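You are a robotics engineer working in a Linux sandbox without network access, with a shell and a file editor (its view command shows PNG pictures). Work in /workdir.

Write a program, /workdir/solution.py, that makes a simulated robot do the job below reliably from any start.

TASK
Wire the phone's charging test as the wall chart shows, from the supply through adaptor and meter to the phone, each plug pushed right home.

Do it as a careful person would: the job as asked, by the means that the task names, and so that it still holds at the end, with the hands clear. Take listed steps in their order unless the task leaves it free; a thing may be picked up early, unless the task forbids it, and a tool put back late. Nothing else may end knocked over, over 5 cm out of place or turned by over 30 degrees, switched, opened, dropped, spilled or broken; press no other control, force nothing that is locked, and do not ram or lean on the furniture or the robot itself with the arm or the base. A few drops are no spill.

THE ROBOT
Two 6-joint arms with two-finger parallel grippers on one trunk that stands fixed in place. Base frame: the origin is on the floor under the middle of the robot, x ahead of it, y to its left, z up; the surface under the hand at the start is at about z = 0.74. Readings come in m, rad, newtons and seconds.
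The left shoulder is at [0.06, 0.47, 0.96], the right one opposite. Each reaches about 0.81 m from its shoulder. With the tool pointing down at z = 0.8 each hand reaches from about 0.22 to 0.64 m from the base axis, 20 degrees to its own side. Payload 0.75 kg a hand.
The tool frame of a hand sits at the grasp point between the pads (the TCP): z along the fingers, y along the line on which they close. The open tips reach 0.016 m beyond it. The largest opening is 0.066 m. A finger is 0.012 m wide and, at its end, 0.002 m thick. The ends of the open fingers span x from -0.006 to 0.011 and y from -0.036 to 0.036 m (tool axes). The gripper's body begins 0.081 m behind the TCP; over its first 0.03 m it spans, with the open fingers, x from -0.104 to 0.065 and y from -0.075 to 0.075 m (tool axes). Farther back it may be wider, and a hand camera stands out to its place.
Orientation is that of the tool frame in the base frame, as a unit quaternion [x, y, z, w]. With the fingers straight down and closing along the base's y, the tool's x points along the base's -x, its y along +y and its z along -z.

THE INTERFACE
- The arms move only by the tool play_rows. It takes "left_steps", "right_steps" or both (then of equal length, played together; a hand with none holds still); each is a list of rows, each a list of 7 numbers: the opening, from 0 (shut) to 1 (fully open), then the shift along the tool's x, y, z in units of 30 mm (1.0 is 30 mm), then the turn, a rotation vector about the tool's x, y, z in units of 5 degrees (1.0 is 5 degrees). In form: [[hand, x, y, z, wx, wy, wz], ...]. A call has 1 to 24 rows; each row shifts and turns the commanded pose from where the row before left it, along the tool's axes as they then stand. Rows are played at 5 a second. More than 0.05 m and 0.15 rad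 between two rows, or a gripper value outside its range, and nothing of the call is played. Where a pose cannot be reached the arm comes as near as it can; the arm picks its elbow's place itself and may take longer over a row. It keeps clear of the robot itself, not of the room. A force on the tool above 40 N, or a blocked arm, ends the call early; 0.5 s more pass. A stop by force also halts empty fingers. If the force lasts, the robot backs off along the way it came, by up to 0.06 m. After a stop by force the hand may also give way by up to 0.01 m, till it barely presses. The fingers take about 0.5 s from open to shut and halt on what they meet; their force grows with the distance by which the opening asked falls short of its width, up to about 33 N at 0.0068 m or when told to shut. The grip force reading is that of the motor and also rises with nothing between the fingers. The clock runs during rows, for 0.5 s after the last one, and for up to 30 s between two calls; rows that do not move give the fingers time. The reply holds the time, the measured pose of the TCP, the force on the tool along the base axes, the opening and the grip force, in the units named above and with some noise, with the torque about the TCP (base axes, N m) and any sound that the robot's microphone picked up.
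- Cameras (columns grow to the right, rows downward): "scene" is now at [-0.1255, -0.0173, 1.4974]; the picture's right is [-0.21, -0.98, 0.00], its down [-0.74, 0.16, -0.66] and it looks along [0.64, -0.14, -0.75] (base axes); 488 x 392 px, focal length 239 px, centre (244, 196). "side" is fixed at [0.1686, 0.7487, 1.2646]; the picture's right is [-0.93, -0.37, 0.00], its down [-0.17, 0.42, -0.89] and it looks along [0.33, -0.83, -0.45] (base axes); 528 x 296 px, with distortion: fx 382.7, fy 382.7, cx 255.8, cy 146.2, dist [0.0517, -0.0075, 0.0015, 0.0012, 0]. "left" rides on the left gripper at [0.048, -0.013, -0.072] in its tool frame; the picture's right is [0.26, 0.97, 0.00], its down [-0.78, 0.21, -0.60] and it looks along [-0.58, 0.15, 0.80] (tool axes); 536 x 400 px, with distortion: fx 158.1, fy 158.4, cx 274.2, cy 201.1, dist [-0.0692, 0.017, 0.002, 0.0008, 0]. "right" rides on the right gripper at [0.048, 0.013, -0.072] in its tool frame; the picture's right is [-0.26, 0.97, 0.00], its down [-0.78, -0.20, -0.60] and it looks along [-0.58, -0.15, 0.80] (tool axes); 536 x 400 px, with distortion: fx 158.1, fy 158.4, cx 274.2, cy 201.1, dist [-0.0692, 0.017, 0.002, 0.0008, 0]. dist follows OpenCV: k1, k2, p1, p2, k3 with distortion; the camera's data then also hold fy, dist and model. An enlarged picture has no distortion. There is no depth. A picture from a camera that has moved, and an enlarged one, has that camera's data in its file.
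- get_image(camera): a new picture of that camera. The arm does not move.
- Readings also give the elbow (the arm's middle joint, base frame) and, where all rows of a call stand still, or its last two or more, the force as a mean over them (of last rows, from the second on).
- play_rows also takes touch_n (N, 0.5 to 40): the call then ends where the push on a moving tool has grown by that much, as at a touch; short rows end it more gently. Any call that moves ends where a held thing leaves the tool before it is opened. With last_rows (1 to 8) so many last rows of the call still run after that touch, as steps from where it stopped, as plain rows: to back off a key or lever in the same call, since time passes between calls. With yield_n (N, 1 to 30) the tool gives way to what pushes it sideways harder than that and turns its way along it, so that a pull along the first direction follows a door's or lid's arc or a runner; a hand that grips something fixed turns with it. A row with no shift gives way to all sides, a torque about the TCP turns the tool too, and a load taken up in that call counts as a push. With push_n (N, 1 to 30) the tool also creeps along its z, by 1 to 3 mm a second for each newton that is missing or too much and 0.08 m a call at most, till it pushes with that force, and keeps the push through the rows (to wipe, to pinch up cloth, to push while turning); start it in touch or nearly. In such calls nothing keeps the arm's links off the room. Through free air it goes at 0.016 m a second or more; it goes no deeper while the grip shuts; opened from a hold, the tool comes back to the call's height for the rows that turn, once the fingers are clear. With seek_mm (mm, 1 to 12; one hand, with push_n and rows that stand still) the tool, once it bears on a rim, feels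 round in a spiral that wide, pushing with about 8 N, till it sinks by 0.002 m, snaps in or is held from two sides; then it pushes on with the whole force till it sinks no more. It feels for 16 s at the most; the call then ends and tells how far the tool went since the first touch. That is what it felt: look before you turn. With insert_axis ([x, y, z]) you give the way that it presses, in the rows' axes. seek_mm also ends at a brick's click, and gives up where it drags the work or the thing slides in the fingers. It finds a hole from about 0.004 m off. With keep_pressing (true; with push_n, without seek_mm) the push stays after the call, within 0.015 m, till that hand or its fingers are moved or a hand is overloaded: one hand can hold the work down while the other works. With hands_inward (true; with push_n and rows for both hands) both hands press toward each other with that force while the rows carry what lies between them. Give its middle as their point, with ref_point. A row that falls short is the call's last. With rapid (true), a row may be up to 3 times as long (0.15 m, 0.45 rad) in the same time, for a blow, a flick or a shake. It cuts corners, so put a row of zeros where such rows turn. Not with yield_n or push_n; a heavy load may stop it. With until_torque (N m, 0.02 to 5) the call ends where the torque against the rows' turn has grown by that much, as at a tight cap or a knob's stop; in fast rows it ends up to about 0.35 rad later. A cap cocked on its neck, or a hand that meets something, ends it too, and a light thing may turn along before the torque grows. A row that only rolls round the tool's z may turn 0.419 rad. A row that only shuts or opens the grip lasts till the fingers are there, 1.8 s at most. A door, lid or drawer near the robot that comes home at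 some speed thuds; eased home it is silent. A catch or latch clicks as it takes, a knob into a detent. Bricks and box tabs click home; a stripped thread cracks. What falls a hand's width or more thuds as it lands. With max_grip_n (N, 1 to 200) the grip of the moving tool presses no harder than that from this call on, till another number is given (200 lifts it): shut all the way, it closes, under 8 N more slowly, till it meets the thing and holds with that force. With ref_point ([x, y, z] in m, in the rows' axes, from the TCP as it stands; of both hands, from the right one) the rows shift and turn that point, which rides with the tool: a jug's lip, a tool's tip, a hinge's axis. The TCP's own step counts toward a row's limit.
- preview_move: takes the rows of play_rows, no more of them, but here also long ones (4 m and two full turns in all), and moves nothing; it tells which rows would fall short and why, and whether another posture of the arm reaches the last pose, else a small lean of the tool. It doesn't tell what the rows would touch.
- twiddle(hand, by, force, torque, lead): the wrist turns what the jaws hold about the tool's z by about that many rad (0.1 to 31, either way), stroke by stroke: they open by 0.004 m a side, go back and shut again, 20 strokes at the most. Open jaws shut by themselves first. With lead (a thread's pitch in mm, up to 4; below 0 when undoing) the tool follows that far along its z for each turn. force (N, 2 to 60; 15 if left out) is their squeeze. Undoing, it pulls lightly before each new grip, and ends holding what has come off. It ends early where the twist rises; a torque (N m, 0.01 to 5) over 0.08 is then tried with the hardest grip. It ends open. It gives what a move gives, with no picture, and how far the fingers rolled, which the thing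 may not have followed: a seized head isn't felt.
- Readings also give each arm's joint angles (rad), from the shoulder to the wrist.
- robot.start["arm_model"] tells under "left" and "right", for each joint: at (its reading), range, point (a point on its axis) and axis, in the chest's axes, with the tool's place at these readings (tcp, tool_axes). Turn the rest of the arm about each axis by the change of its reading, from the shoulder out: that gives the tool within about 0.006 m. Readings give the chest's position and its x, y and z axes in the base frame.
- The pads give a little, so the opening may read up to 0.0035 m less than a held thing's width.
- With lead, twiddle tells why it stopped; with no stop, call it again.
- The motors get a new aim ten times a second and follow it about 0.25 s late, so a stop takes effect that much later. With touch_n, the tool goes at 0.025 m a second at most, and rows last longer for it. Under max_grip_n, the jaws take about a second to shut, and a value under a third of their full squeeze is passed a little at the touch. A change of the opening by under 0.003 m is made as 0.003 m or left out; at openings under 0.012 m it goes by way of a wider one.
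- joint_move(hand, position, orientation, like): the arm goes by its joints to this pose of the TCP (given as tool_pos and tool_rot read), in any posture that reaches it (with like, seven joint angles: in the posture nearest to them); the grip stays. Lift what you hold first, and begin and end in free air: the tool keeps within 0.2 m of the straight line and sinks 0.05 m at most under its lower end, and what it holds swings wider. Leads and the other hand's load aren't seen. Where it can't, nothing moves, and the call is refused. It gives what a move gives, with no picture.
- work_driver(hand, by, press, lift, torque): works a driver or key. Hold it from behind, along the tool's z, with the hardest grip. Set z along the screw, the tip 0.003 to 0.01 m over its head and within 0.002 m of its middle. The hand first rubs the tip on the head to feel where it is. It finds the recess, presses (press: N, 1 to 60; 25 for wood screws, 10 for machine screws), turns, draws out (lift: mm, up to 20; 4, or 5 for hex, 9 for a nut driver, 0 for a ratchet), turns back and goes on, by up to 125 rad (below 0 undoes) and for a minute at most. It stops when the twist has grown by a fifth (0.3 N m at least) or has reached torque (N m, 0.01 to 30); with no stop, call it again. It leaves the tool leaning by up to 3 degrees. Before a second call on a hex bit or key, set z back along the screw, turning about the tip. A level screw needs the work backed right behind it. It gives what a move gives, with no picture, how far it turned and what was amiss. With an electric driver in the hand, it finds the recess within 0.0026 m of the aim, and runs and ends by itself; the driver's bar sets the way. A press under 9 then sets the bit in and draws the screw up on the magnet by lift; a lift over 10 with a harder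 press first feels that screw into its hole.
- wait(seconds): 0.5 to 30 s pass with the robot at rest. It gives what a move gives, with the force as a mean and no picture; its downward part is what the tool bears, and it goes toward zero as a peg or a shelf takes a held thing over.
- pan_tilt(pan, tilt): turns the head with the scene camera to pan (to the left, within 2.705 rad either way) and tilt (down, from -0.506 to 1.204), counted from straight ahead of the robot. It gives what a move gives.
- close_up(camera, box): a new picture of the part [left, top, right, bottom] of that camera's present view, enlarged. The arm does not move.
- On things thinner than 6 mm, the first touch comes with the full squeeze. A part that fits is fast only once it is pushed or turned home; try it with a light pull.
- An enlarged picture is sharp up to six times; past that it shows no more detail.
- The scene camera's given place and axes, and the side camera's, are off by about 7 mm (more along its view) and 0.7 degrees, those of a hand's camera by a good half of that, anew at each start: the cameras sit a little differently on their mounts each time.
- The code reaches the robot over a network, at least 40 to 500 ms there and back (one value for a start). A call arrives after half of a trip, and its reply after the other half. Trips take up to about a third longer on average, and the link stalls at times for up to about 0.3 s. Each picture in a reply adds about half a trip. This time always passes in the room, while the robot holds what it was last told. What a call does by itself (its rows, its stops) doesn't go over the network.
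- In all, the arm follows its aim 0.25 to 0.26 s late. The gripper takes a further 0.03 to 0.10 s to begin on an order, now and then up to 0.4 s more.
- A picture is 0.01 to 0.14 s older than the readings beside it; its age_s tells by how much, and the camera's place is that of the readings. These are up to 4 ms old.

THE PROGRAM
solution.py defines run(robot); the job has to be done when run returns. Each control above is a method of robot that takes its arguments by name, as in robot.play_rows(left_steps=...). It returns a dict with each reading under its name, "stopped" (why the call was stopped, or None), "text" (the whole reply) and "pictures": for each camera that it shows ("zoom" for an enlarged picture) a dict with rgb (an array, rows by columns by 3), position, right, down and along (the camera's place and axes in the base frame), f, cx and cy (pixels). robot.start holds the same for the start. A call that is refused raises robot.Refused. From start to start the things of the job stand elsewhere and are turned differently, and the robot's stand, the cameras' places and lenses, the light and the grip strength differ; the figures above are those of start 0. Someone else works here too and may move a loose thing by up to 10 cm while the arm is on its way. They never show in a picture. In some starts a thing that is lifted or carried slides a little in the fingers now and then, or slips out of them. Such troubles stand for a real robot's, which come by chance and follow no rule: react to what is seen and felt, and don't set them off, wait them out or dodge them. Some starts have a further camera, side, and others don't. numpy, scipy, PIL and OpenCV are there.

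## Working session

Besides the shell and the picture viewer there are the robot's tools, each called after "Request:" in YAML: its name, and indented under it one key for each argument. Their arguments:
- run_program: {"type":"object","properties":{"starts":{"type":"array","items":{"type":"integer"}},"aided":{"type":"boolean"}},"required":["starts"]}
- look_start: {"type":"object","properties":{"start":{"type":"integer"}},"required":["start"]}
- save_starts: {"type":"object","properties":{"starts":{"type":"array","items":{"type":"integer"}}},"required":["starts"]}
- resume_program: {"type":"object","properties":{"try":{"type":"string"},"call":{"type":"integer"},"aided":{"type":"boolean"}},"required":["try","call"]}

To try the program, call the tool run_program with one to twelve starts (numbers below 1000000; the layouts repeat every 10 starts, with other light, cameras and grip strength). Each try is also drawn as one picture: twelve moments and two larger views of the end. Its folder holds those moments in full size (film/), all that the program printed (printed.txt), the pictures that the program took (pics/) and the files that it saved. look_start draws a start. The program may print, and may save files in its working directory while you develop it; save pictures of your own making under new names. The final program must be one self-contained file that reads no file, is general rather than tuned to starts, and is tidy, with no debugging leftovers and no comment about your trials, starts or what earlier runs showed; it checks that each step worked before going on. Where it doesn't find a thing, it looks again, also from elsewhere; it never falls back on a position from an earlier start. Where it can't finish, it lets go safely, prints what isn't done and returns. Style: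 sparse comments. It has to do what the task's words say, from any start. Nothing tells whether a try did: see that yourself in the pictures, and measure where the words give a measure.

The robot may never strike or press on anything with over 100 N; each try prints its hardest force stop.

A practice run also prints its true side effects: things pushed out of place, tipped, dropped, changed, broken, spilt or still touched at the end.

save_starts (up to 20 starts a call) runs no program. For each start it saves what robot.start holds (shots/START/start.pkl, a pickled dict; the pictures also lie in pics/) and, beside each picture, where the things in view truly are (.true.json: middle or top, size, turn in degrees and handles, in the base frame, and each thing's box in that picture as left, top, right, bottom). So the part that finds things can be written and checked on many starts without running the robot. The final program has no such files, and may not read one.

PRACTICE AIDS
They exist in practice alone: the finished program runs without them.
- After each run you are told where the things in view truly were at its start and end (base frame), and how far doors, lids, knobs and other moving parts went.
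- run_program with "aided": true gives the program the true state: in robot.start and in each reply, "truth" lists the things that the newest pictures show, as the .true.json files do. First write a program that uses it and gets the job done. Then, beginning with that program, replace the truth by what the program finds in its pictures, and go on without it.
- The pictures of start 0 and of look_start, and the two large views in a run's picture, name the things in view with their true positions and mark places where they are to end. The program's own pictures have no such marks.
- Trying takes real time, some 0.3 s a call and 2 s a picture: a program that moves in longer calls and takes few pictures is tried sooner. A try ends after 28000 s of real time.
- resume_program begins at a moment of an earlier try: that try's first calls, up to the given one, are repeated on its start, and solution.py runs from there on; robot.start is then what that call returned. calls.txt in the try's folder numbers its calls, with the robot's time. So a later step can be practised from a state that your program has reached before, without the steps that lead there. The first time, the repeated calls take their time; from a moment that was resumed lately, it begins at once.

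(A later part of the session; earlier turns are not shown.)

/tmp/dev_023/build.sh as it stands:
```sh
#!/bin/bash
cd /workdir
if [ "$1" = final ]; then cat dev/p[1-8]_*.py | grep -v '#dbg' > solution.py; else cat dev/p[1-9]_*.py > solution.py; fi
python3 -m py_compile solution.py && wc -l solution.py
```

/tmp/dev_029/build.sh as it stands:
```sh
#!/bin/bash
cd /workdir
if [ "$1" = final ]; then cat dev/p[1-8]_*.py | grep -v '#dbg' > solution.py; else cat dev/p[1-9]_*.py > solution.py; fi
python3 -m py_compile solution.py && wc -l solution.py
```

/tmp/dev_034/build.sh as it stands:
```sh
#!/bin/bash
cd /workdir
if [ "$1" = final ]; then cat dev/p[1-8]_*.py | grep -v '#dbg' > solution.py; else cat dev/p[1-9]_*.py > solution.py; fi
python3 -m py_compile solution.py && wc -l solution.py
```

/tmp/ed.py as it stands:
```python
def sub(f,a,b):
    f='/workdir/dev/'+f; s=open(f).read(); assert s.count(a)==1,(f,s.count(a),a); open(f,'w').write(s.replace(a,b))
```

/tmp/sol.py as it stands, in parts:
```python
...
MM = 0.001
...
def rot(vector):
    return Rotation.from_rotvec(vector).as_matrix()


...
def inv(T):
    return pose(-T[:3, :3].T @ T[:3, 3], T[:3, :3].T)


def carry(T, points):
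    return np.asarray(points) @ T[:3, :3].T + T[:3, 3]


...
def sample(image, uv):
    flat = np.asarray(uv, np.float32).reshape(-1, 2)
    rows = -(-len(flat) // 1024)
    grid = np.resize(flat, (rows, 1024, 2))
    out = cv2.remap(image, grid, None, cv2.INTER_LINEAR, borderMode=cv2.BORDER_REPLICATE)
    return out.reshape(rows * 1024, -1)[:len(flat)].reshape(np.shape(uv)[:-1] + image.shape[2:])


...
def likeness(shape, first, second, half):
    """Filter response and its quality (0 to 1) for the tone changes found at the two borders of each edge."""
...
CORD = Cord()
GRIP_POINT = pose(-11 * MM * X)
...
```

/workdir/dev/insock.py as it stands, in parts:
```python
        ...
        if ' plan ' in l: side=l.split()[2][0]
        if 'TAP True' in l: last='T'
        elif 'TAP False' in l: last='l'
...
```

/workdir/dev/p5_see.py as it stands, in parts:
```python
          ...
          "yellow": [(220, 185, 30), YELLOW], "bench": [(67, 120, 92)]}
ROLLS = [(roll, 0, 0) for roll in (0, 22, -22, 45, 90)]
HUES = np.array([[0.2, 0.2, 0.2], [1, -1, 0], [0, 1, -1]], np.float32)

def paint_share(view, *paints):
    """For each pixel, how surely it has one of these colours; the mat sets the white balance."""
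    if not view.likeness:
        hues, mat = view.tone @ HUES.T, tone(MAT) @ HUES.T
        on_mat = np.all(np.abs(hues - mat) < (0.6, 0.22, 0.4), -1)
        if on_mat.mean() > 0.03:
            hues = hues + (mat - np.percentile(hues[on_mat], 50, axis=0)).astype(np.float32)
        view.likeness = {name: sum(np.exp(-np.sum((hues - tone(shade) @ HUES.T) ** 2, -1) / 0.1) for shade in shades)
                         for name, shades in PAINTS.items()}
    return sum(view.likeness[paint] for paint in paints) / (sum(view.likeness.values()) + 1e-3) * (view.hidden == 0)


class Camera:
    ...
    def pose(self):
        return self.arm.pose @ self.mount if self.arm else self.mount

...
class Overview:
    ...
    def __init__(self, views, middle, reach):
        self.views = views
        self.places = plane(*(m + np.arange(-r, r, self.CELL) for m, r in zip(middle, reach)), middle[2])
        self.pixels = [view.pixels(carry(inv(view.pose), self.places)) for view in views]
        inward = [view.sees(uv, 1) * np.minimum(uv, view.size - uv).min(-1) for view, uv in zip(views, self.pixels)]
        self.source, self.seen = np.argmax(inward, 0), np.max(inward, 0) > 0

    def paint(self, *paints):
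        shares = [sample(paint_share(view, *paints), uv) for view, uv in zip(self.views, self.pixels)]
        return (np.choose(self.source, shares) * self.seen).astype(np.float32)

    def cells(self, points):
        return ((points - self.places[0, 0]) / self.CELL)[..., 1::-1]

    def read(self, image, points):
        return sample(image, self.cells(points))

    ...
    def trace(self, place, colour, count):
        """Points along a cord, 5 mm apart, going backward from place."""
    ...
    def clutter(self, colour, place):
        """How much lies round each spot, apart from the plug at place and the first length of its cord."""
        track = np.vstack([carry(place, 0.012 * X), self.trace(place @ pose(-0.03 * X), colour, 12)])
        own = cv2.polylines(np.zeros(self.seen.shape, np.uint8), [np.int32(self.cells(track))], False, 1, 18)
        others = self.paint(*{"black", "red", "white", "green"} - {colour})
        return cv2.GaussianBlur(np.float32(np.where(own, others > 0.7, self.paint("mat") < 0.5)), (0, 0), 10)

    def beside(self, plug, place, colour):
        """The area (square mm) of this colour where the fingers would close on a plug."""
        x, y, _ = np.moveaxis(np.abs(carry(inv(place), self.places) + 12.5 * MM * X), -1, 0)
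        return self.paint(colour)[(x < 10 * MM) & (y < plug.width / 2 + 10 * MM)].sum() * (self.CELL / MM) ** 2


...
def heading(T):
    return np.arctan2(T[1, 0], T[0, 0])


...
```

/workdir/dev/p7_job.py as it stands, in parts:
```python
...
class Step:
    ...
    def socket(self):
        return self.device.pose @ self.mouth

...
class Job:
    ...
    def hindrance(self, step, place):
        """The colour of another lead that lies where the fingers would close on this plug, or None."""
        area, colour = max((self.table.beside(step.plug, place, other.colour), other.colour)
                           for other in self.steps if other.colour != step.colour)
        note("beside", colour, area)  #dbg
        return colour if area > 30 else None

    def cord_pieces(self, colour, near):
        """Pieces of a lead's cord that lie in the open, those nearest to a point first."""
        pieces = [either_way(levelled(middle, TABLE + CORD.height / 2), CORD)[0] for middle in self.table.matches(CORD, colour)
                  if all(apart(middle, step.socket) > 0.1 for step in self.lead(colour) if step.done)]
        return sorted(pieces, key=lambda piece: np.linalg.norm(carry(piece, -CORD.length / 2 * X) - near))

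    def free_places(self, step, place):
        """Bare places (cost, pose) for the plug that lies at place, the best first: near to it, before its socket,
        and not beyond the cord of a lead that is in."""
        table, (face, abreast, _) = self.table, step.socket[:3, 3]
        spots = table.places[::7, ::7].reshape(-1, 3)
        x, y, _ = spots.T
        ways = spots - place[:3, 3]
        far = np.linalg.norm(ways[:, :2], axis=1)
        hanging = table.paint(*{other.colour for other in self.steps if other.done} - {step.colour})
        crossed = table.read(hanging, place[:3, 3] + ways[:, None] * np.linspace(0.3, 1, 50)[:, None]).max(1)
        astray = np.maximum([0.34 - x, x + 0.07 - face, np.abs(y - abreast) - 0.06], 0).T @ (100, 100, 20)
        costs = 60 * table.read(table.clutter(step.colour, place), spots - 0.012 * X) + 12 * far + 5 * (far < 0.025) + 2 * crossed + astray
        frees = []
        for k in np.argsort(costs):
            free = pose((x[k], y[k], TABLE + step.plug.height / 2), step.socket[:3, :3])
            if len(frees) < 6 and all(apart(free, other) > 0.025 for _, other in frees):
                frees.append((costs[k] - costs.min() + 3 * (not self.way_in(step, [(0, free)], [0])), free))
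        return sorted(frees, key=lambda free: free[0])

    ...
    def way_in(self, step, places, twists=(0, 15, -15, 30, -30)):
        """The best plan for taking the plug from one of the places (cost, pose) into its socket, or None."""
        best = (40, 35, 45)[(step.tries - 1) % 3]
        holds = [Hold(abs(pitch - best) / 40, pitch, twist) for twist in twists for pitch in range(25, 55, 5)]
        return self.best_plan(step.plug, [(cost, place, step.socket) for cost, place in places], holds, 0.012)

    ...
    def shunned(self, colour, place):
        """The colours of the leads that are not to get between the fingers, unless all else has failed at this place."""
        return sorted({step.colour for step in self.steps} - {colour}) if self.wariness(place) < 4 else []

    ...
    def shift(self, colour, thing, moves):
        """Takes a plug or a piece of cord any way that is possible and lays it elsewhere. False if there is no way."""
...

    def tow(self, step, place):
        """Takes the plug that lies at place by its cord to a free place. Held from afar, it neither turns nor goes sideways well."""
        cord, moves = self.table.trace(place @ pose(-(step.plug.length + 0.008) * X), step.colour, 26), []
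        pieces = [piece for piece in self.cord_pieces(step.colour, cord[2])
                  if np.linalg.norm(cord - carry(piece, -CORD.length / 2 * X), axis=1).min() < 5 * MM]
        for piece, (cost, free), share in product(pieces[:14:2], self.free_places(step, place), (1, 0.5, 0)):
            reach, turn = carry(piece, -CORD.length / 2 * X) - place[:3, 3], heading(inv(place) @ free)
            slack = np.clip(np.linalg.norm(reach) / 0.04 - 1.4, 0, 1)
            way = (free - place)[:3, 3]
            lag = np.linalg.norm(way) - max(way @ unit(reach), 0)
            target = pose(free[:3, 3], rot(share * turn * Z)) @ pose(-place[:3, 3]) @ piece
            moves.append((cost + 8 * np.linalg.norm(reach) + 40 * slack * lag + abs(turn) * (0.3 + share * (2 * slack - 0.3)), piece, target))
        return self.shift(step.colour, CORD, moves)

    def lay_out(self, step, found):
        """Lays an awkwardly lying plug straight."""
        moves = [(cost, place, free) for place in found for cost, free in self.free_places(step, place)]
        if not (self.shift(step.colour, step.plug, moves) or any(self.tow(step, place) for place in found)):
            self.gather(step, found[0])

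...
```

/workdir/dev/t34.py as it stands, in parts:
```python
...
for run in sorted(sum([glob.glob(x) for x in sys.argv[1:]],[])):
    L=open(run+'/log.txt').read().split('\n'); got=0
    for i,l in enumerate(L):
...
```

View /tmp/m.png

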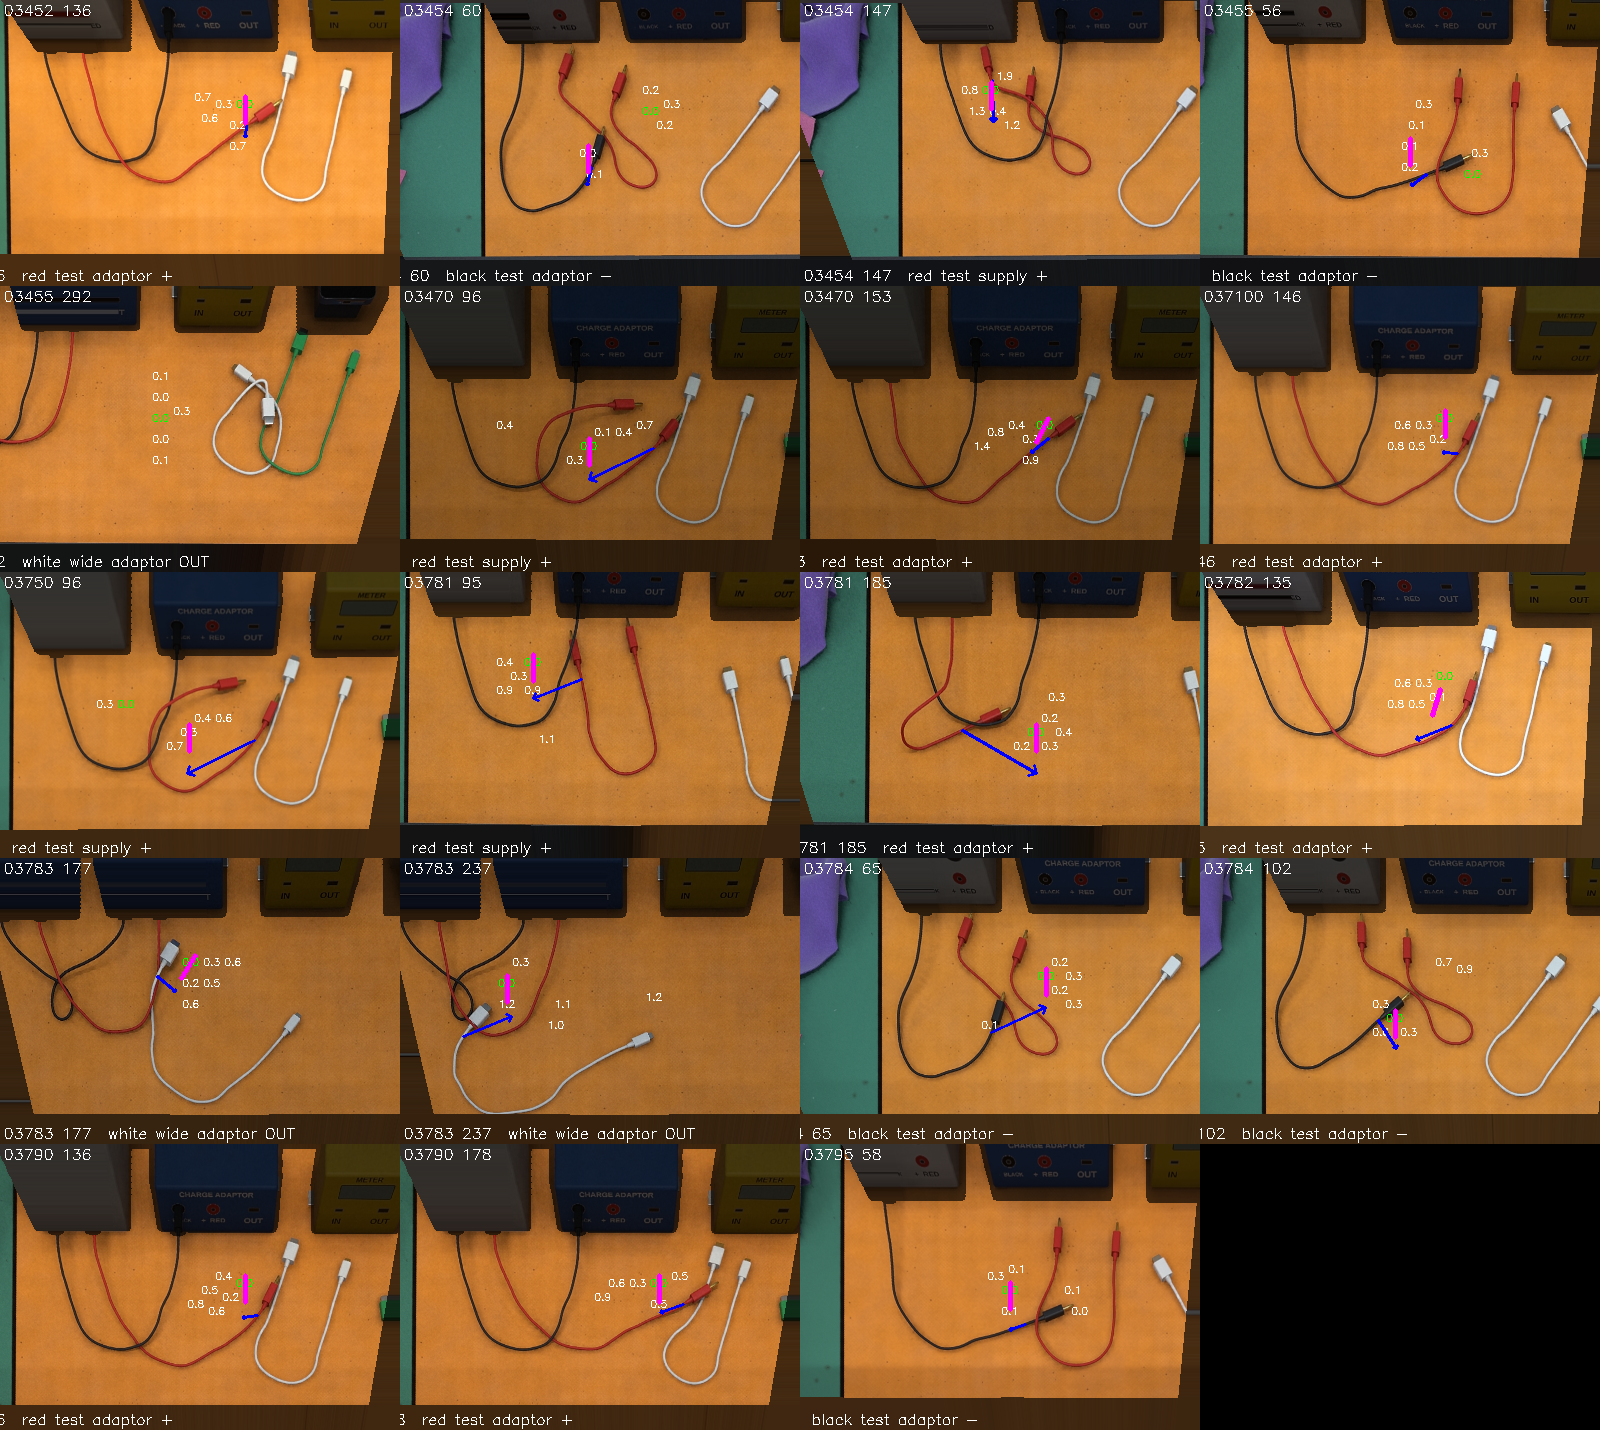

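```bash
cd /workdir; python3 - <<'EOF'
exec(open('/tmp/ed.py').read())
s=open('dev/p7_job.py').read()
a=s.index('    def free_places('); b=s.index('        frees = []')
s=s[:a]+'''    def free_places(self, step, place):
        """Bare places (cost, pose) for the plug that lies at place, the best first: near to it, not beyond
        another lead's cord, and such that it can be put in from there."""
        table, (face, abreast, _) = self.table, step.socket[:3, 3]
        spots, start = table.places[::7, ::7].reshape(-1, 3), carry(place, -0.02 * X)
        x, y, _ = spots.T
        far = np.linalg.norm((spots - place[:3, 3])[:, :2], axis=1)
        too_far = not self.way_in(step, [(0, pose(place[:3, 3]))], [0])
        astray = np.maximum([0.34 - x, x + 0.07 - face, np.abs(y - abreast) - 0.06], 0).T @ (100, 100, 3 + 20 * too_far)
        clutter = table.read(table.clutter(step.colour, place), spots - 0.012 * X)
        costs = 60 * clutter + 2 * table.crossing(step.colour, 0.8 * start + 0.2 * spots, spots) + 12 * far + 5 * (far < 0.025) + astray
'''+s[b:]
a=s.index('    def tow('); b=s.index('    def lay_out(')
s=s[:a]+'''    def tow(self, step, place):
        """Takes the plug that lies at place by its cord to a free place. Held from afar, it neither turns nor goes sideways well."""
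        cord, moves = self.table.trace(place @ pose(-(step.plug.length + 0.008) * X), step.colour, 26), []
        pieces = [piece for piece in self.cord_pieces(step.colour, cord[2])
                  if np.linalg.norm(cord - (piece @ GRIP_POINT)[:3, 3], axis=1).min() < 5 * MM]
        for piece, (cost, free), share in product(pieces[:14:2], self.free_places(step, place), (1, 0.5, 0)):
            turn, way = heading(inv(place) @ free), (free - place)[:3, 3]
            target = pose(free[:3, 3], rot(share * turn * Z)) @ pose(-place[:3, 3]) @ piece
            grip, end = (piece @ GRIP_POINT)[:3, 3], (target @ GRIP_POINT)[:3, 3]
            length = np.linalg.norm(grip - place[:3, 3])
            sideways = np.linalg.norm(way) - max(way @ (grip - place[:3, 3]) / length, 0)
            lag = np.clip(length / 0.04 - 1.4, 0, 1) * (40 * sideways + 2 * share * abs(turn))
            crossing = self.table.crossing(step.colour, grip, end)
            moves.append((cost + 8 * length + lag + 0.3 * (1 - share) * abs(turn) + 2 * crossing, piece, target))
        return self.shift(step.colour, CORD, moves)

'''+s[b:]
open('dev/p7_job.py','w').write(s)
sub('p5_see.py','''        others = self.paint(*{"black", "red", "white", "green"} - {colour})
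        return cv2.GaussianBlur(np.float32(np.where(own, others > 0.7, self.paint("mat") < 0.5)), (0, 0), 10)
''','''        return cv2.GaussianBlur(np.where(own, self.others(colour), self.paint("mat") < 0.5), (0, 0), 10)

    def crossing(self, colour, start, end):
        """About 1 for each straight way that meets another lead, else 0."""
        return self.read(self.others(colour), np.linspace(start, end, 60)).max(0)
''')
sub('p5_see.py','''    def cells(self, points):
''','''    def others(self, colour):
        return np.float32(self.paint(*LEADS - {colour}) > 0.7)

    def cells(self, points):
''')
sub('p5_see.py','''ROLLS = [''','''LEADS = {"black", "red", "white", "green"}
ROLLS = [''')
sub('p5_see.py','''        self.source, self.seen = np.argmax(inward, 0), np.max(inward, 0) > 0

    def paint(self, *paints):
        shares = [sample(paint_share(view, *paints), uv) for view, uv in zip(self.views, self.pixels)]
        return (np.choose(self.source, shares) * self.seen).astype(np.float32)
''','''        self.source, self.seen, self.painted = np.argmax(inward, 0), np.max(inward, 0) > 0, {}

    def paint(self, paint):
        if paint not in self.painted:
            shares = [sample(paint_share(view, paint), uv) for view, uv in zip(self.views, self.pixels)]
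            self.painted[paint] = np.float32(np.choose(self.source, shares) * self.seen)
        return self.painted[paint]
''')
sub('p5_see.py','''self.paint(*LEADS - {colour}) > 0.7''','''sum(self.paint(other) for other in LEADS - {colour}) > 0.7''')
sub('p5_see.py','''def paint_share(view, *paints):
    """For each pixel, how surely it has one of these colours;''','''def paint_share(view, paint):
    """For each pixel, how surely it has this colour;''')
sub('p5_see.py','''    return sum(view.likeness[paint] for paint in paints) / (''','''    return view.likeness[paint] / (''')
sub('p7_job.py','''        area, colour = max((self.table.beside(step.plug, place, other.colour), other.colour)
                           for other in self.steps if other.colour != step.colour)
''','''        area, colour = max((self.table.beside(step.plug, place, other), other) for other in LEADS - {step.colour})
''')
sub('p7_job.py','''sorted({step.colour for step in self.steps} - {colour})''','''sorted(LEADS - {colour})''')
EOF
grep -n "paint_share(\|\.paint(" dev/p[1-7]*.py | cut -c1-140; time python3 dev/t34.py 'runs/037*' 'runs/034_start5[245]' 'runs/034_start70'
```

```text
dev/p5_see.py:14:def paint_share(view, paint):
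dev/p5_see.py:66:            shares = [sample(paint_share(view, paint), uv) for view, uv in zip(self.views, self.pixels)]
dev/p5_see.py:71:        return np.float32(sum(self.paint(other) for other in LEADS - {colour}) > 0.7)
dev/p5_see.py:85:        own, bare = (partial(cv2.filter2D, self.paint(paint), -1) for paint in (colour, "mat"))
dev/p5_see.py:94:        share, points = cv2.GaussianBlur(self.paint(colour), (0, 0), 1.2), []
dev/p5_see.py:109:        return cv2.GaussianBlur(np.where(own, self.others(colour), self.paint("mat") < 0.5), (0, 0), 10)
dev/p5_see.py:118:        return self.paint(colour)[(x < 10 * MM) & (y < plug.width / 2 + 10 * MM)].sum() * (self.CELL / MM) ** 2
dev/p5_see.py:128:    blot.tone = np.dstack([cv2.GaussianBlur(paint_share(view, colour), (0, 0), 1.0).astype(np.float32)] * 3)
dev/p6_hand.py:94:            painted = cv2.erode(np.uint8(paint_share(view, colour) > 0.7), np.ones((5, 5), np.uint8))
dev/p7_job.py:68:        blue = cv2.blur(sample(paint_share(wide, "blue"), wide.pixels(carry(inv(wide.pose), grid))), (38, 30))
dev/p7_job.py:184:        painted = sample(paint_share(view, step.colour), middle).mean()
real	0m52.870s
user	1m39.469s
sys	0m1.222s
```

View /tmp/m.png

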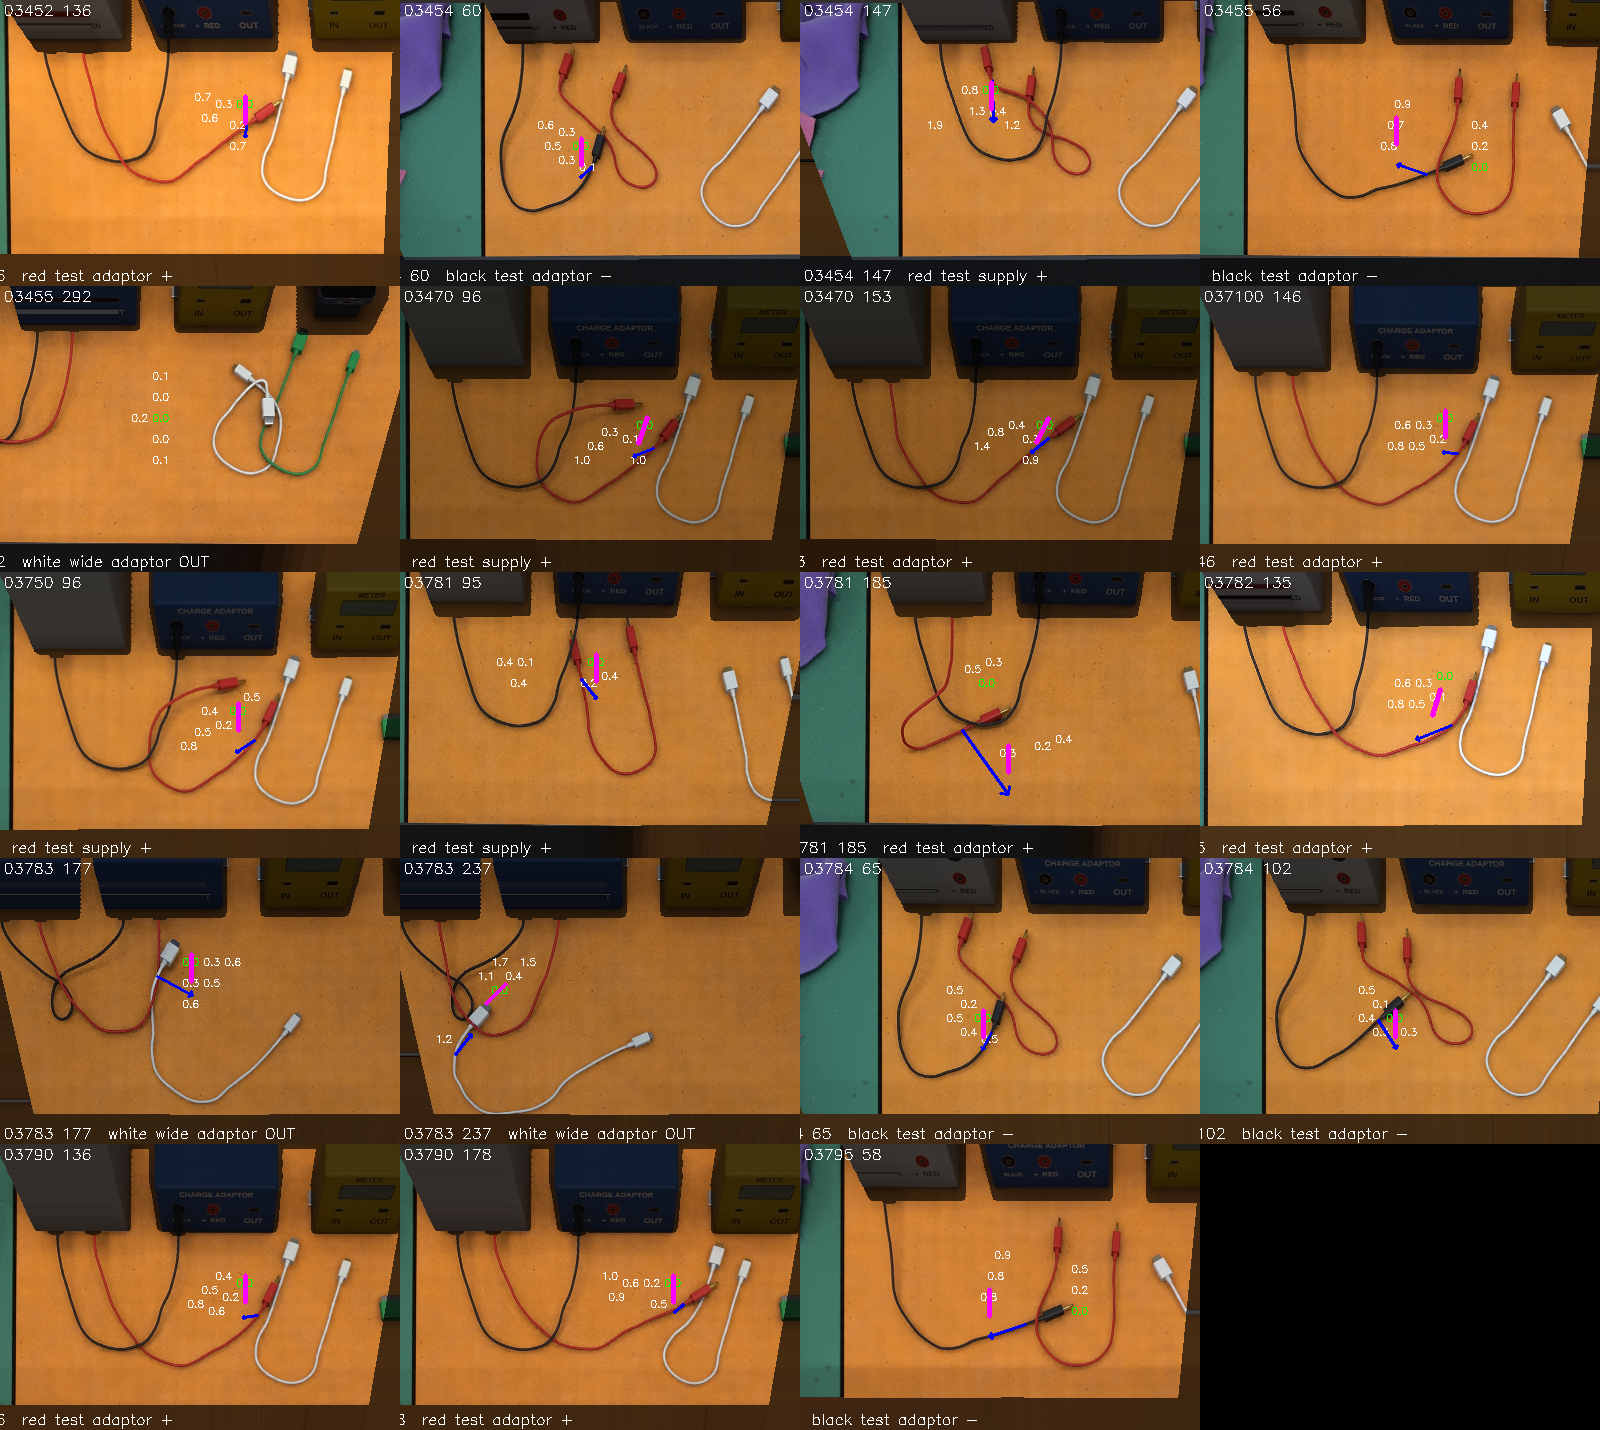

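```bash
cd /workdir; python3 - <<'EOF'
exec(open('/tmp/ed.py').read())
sub('p7_job.py','''            target = pose(free[:3, 3], rot(share * turn * Z)) @ pose(-place[:3, 3]) @ piece
''','''            target = free @ GRIP_POINT @ pose(axes=rot((share - 1) * turn * Z)) @ inv(place @ GRIP_POINT) @ piece
''')
sub('p7_job.py','''            crossing = self.table.crossing(step.colour, grip, end)
            moves.append((cost + 8 * length + lag + 0.3 * (1 - share) * abs(turn) + 2 * crossing, piece, target))
''','''            turning = 0.3 * share * abs(turn) + max((1 - share) * abs(turn) - 0.7, 0)
            moves.append((cost + 8 * length + lag + turning + 2 * self.table.crossing(step.colour, grip, end), piece, target))
''')
import glob,re,collections,numpy as np
C=collections.defaultdict(list)
for run in sorted(glob.glob('runs/029*')+glob.glob('runs/03[147]*')):
    n=0
    for l in open(run+'/log.txt'):
        if '=====' in l:
            if n: C[key].append(n)
            if n>5: print(run,at,key,n)
            n=0; key=' '.join(l.split()[3:5]); at=l.split()[0]
        n+='TAP True' in l
for k,v in C.items(): print(k,len(v),np.bincount(v)[1:])
EOF
dev/build.sh
```

```text
runs/029_start41 [137] test adaptor 6
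runs/037_start82 [332] narrow phone 12
test supply 96 [92  2  1  1]
test adaptor 96 [92  2  1  0  0  1]
wide adaptor 47 [33  8  5  0  1]
narrow meter 48 [27 16  4  1]
wide meter 48 [43  3  2]
narrow phone 49 [39  6  1  1  1  0  0  0  0  0  0  1]
1870 solution.py
```

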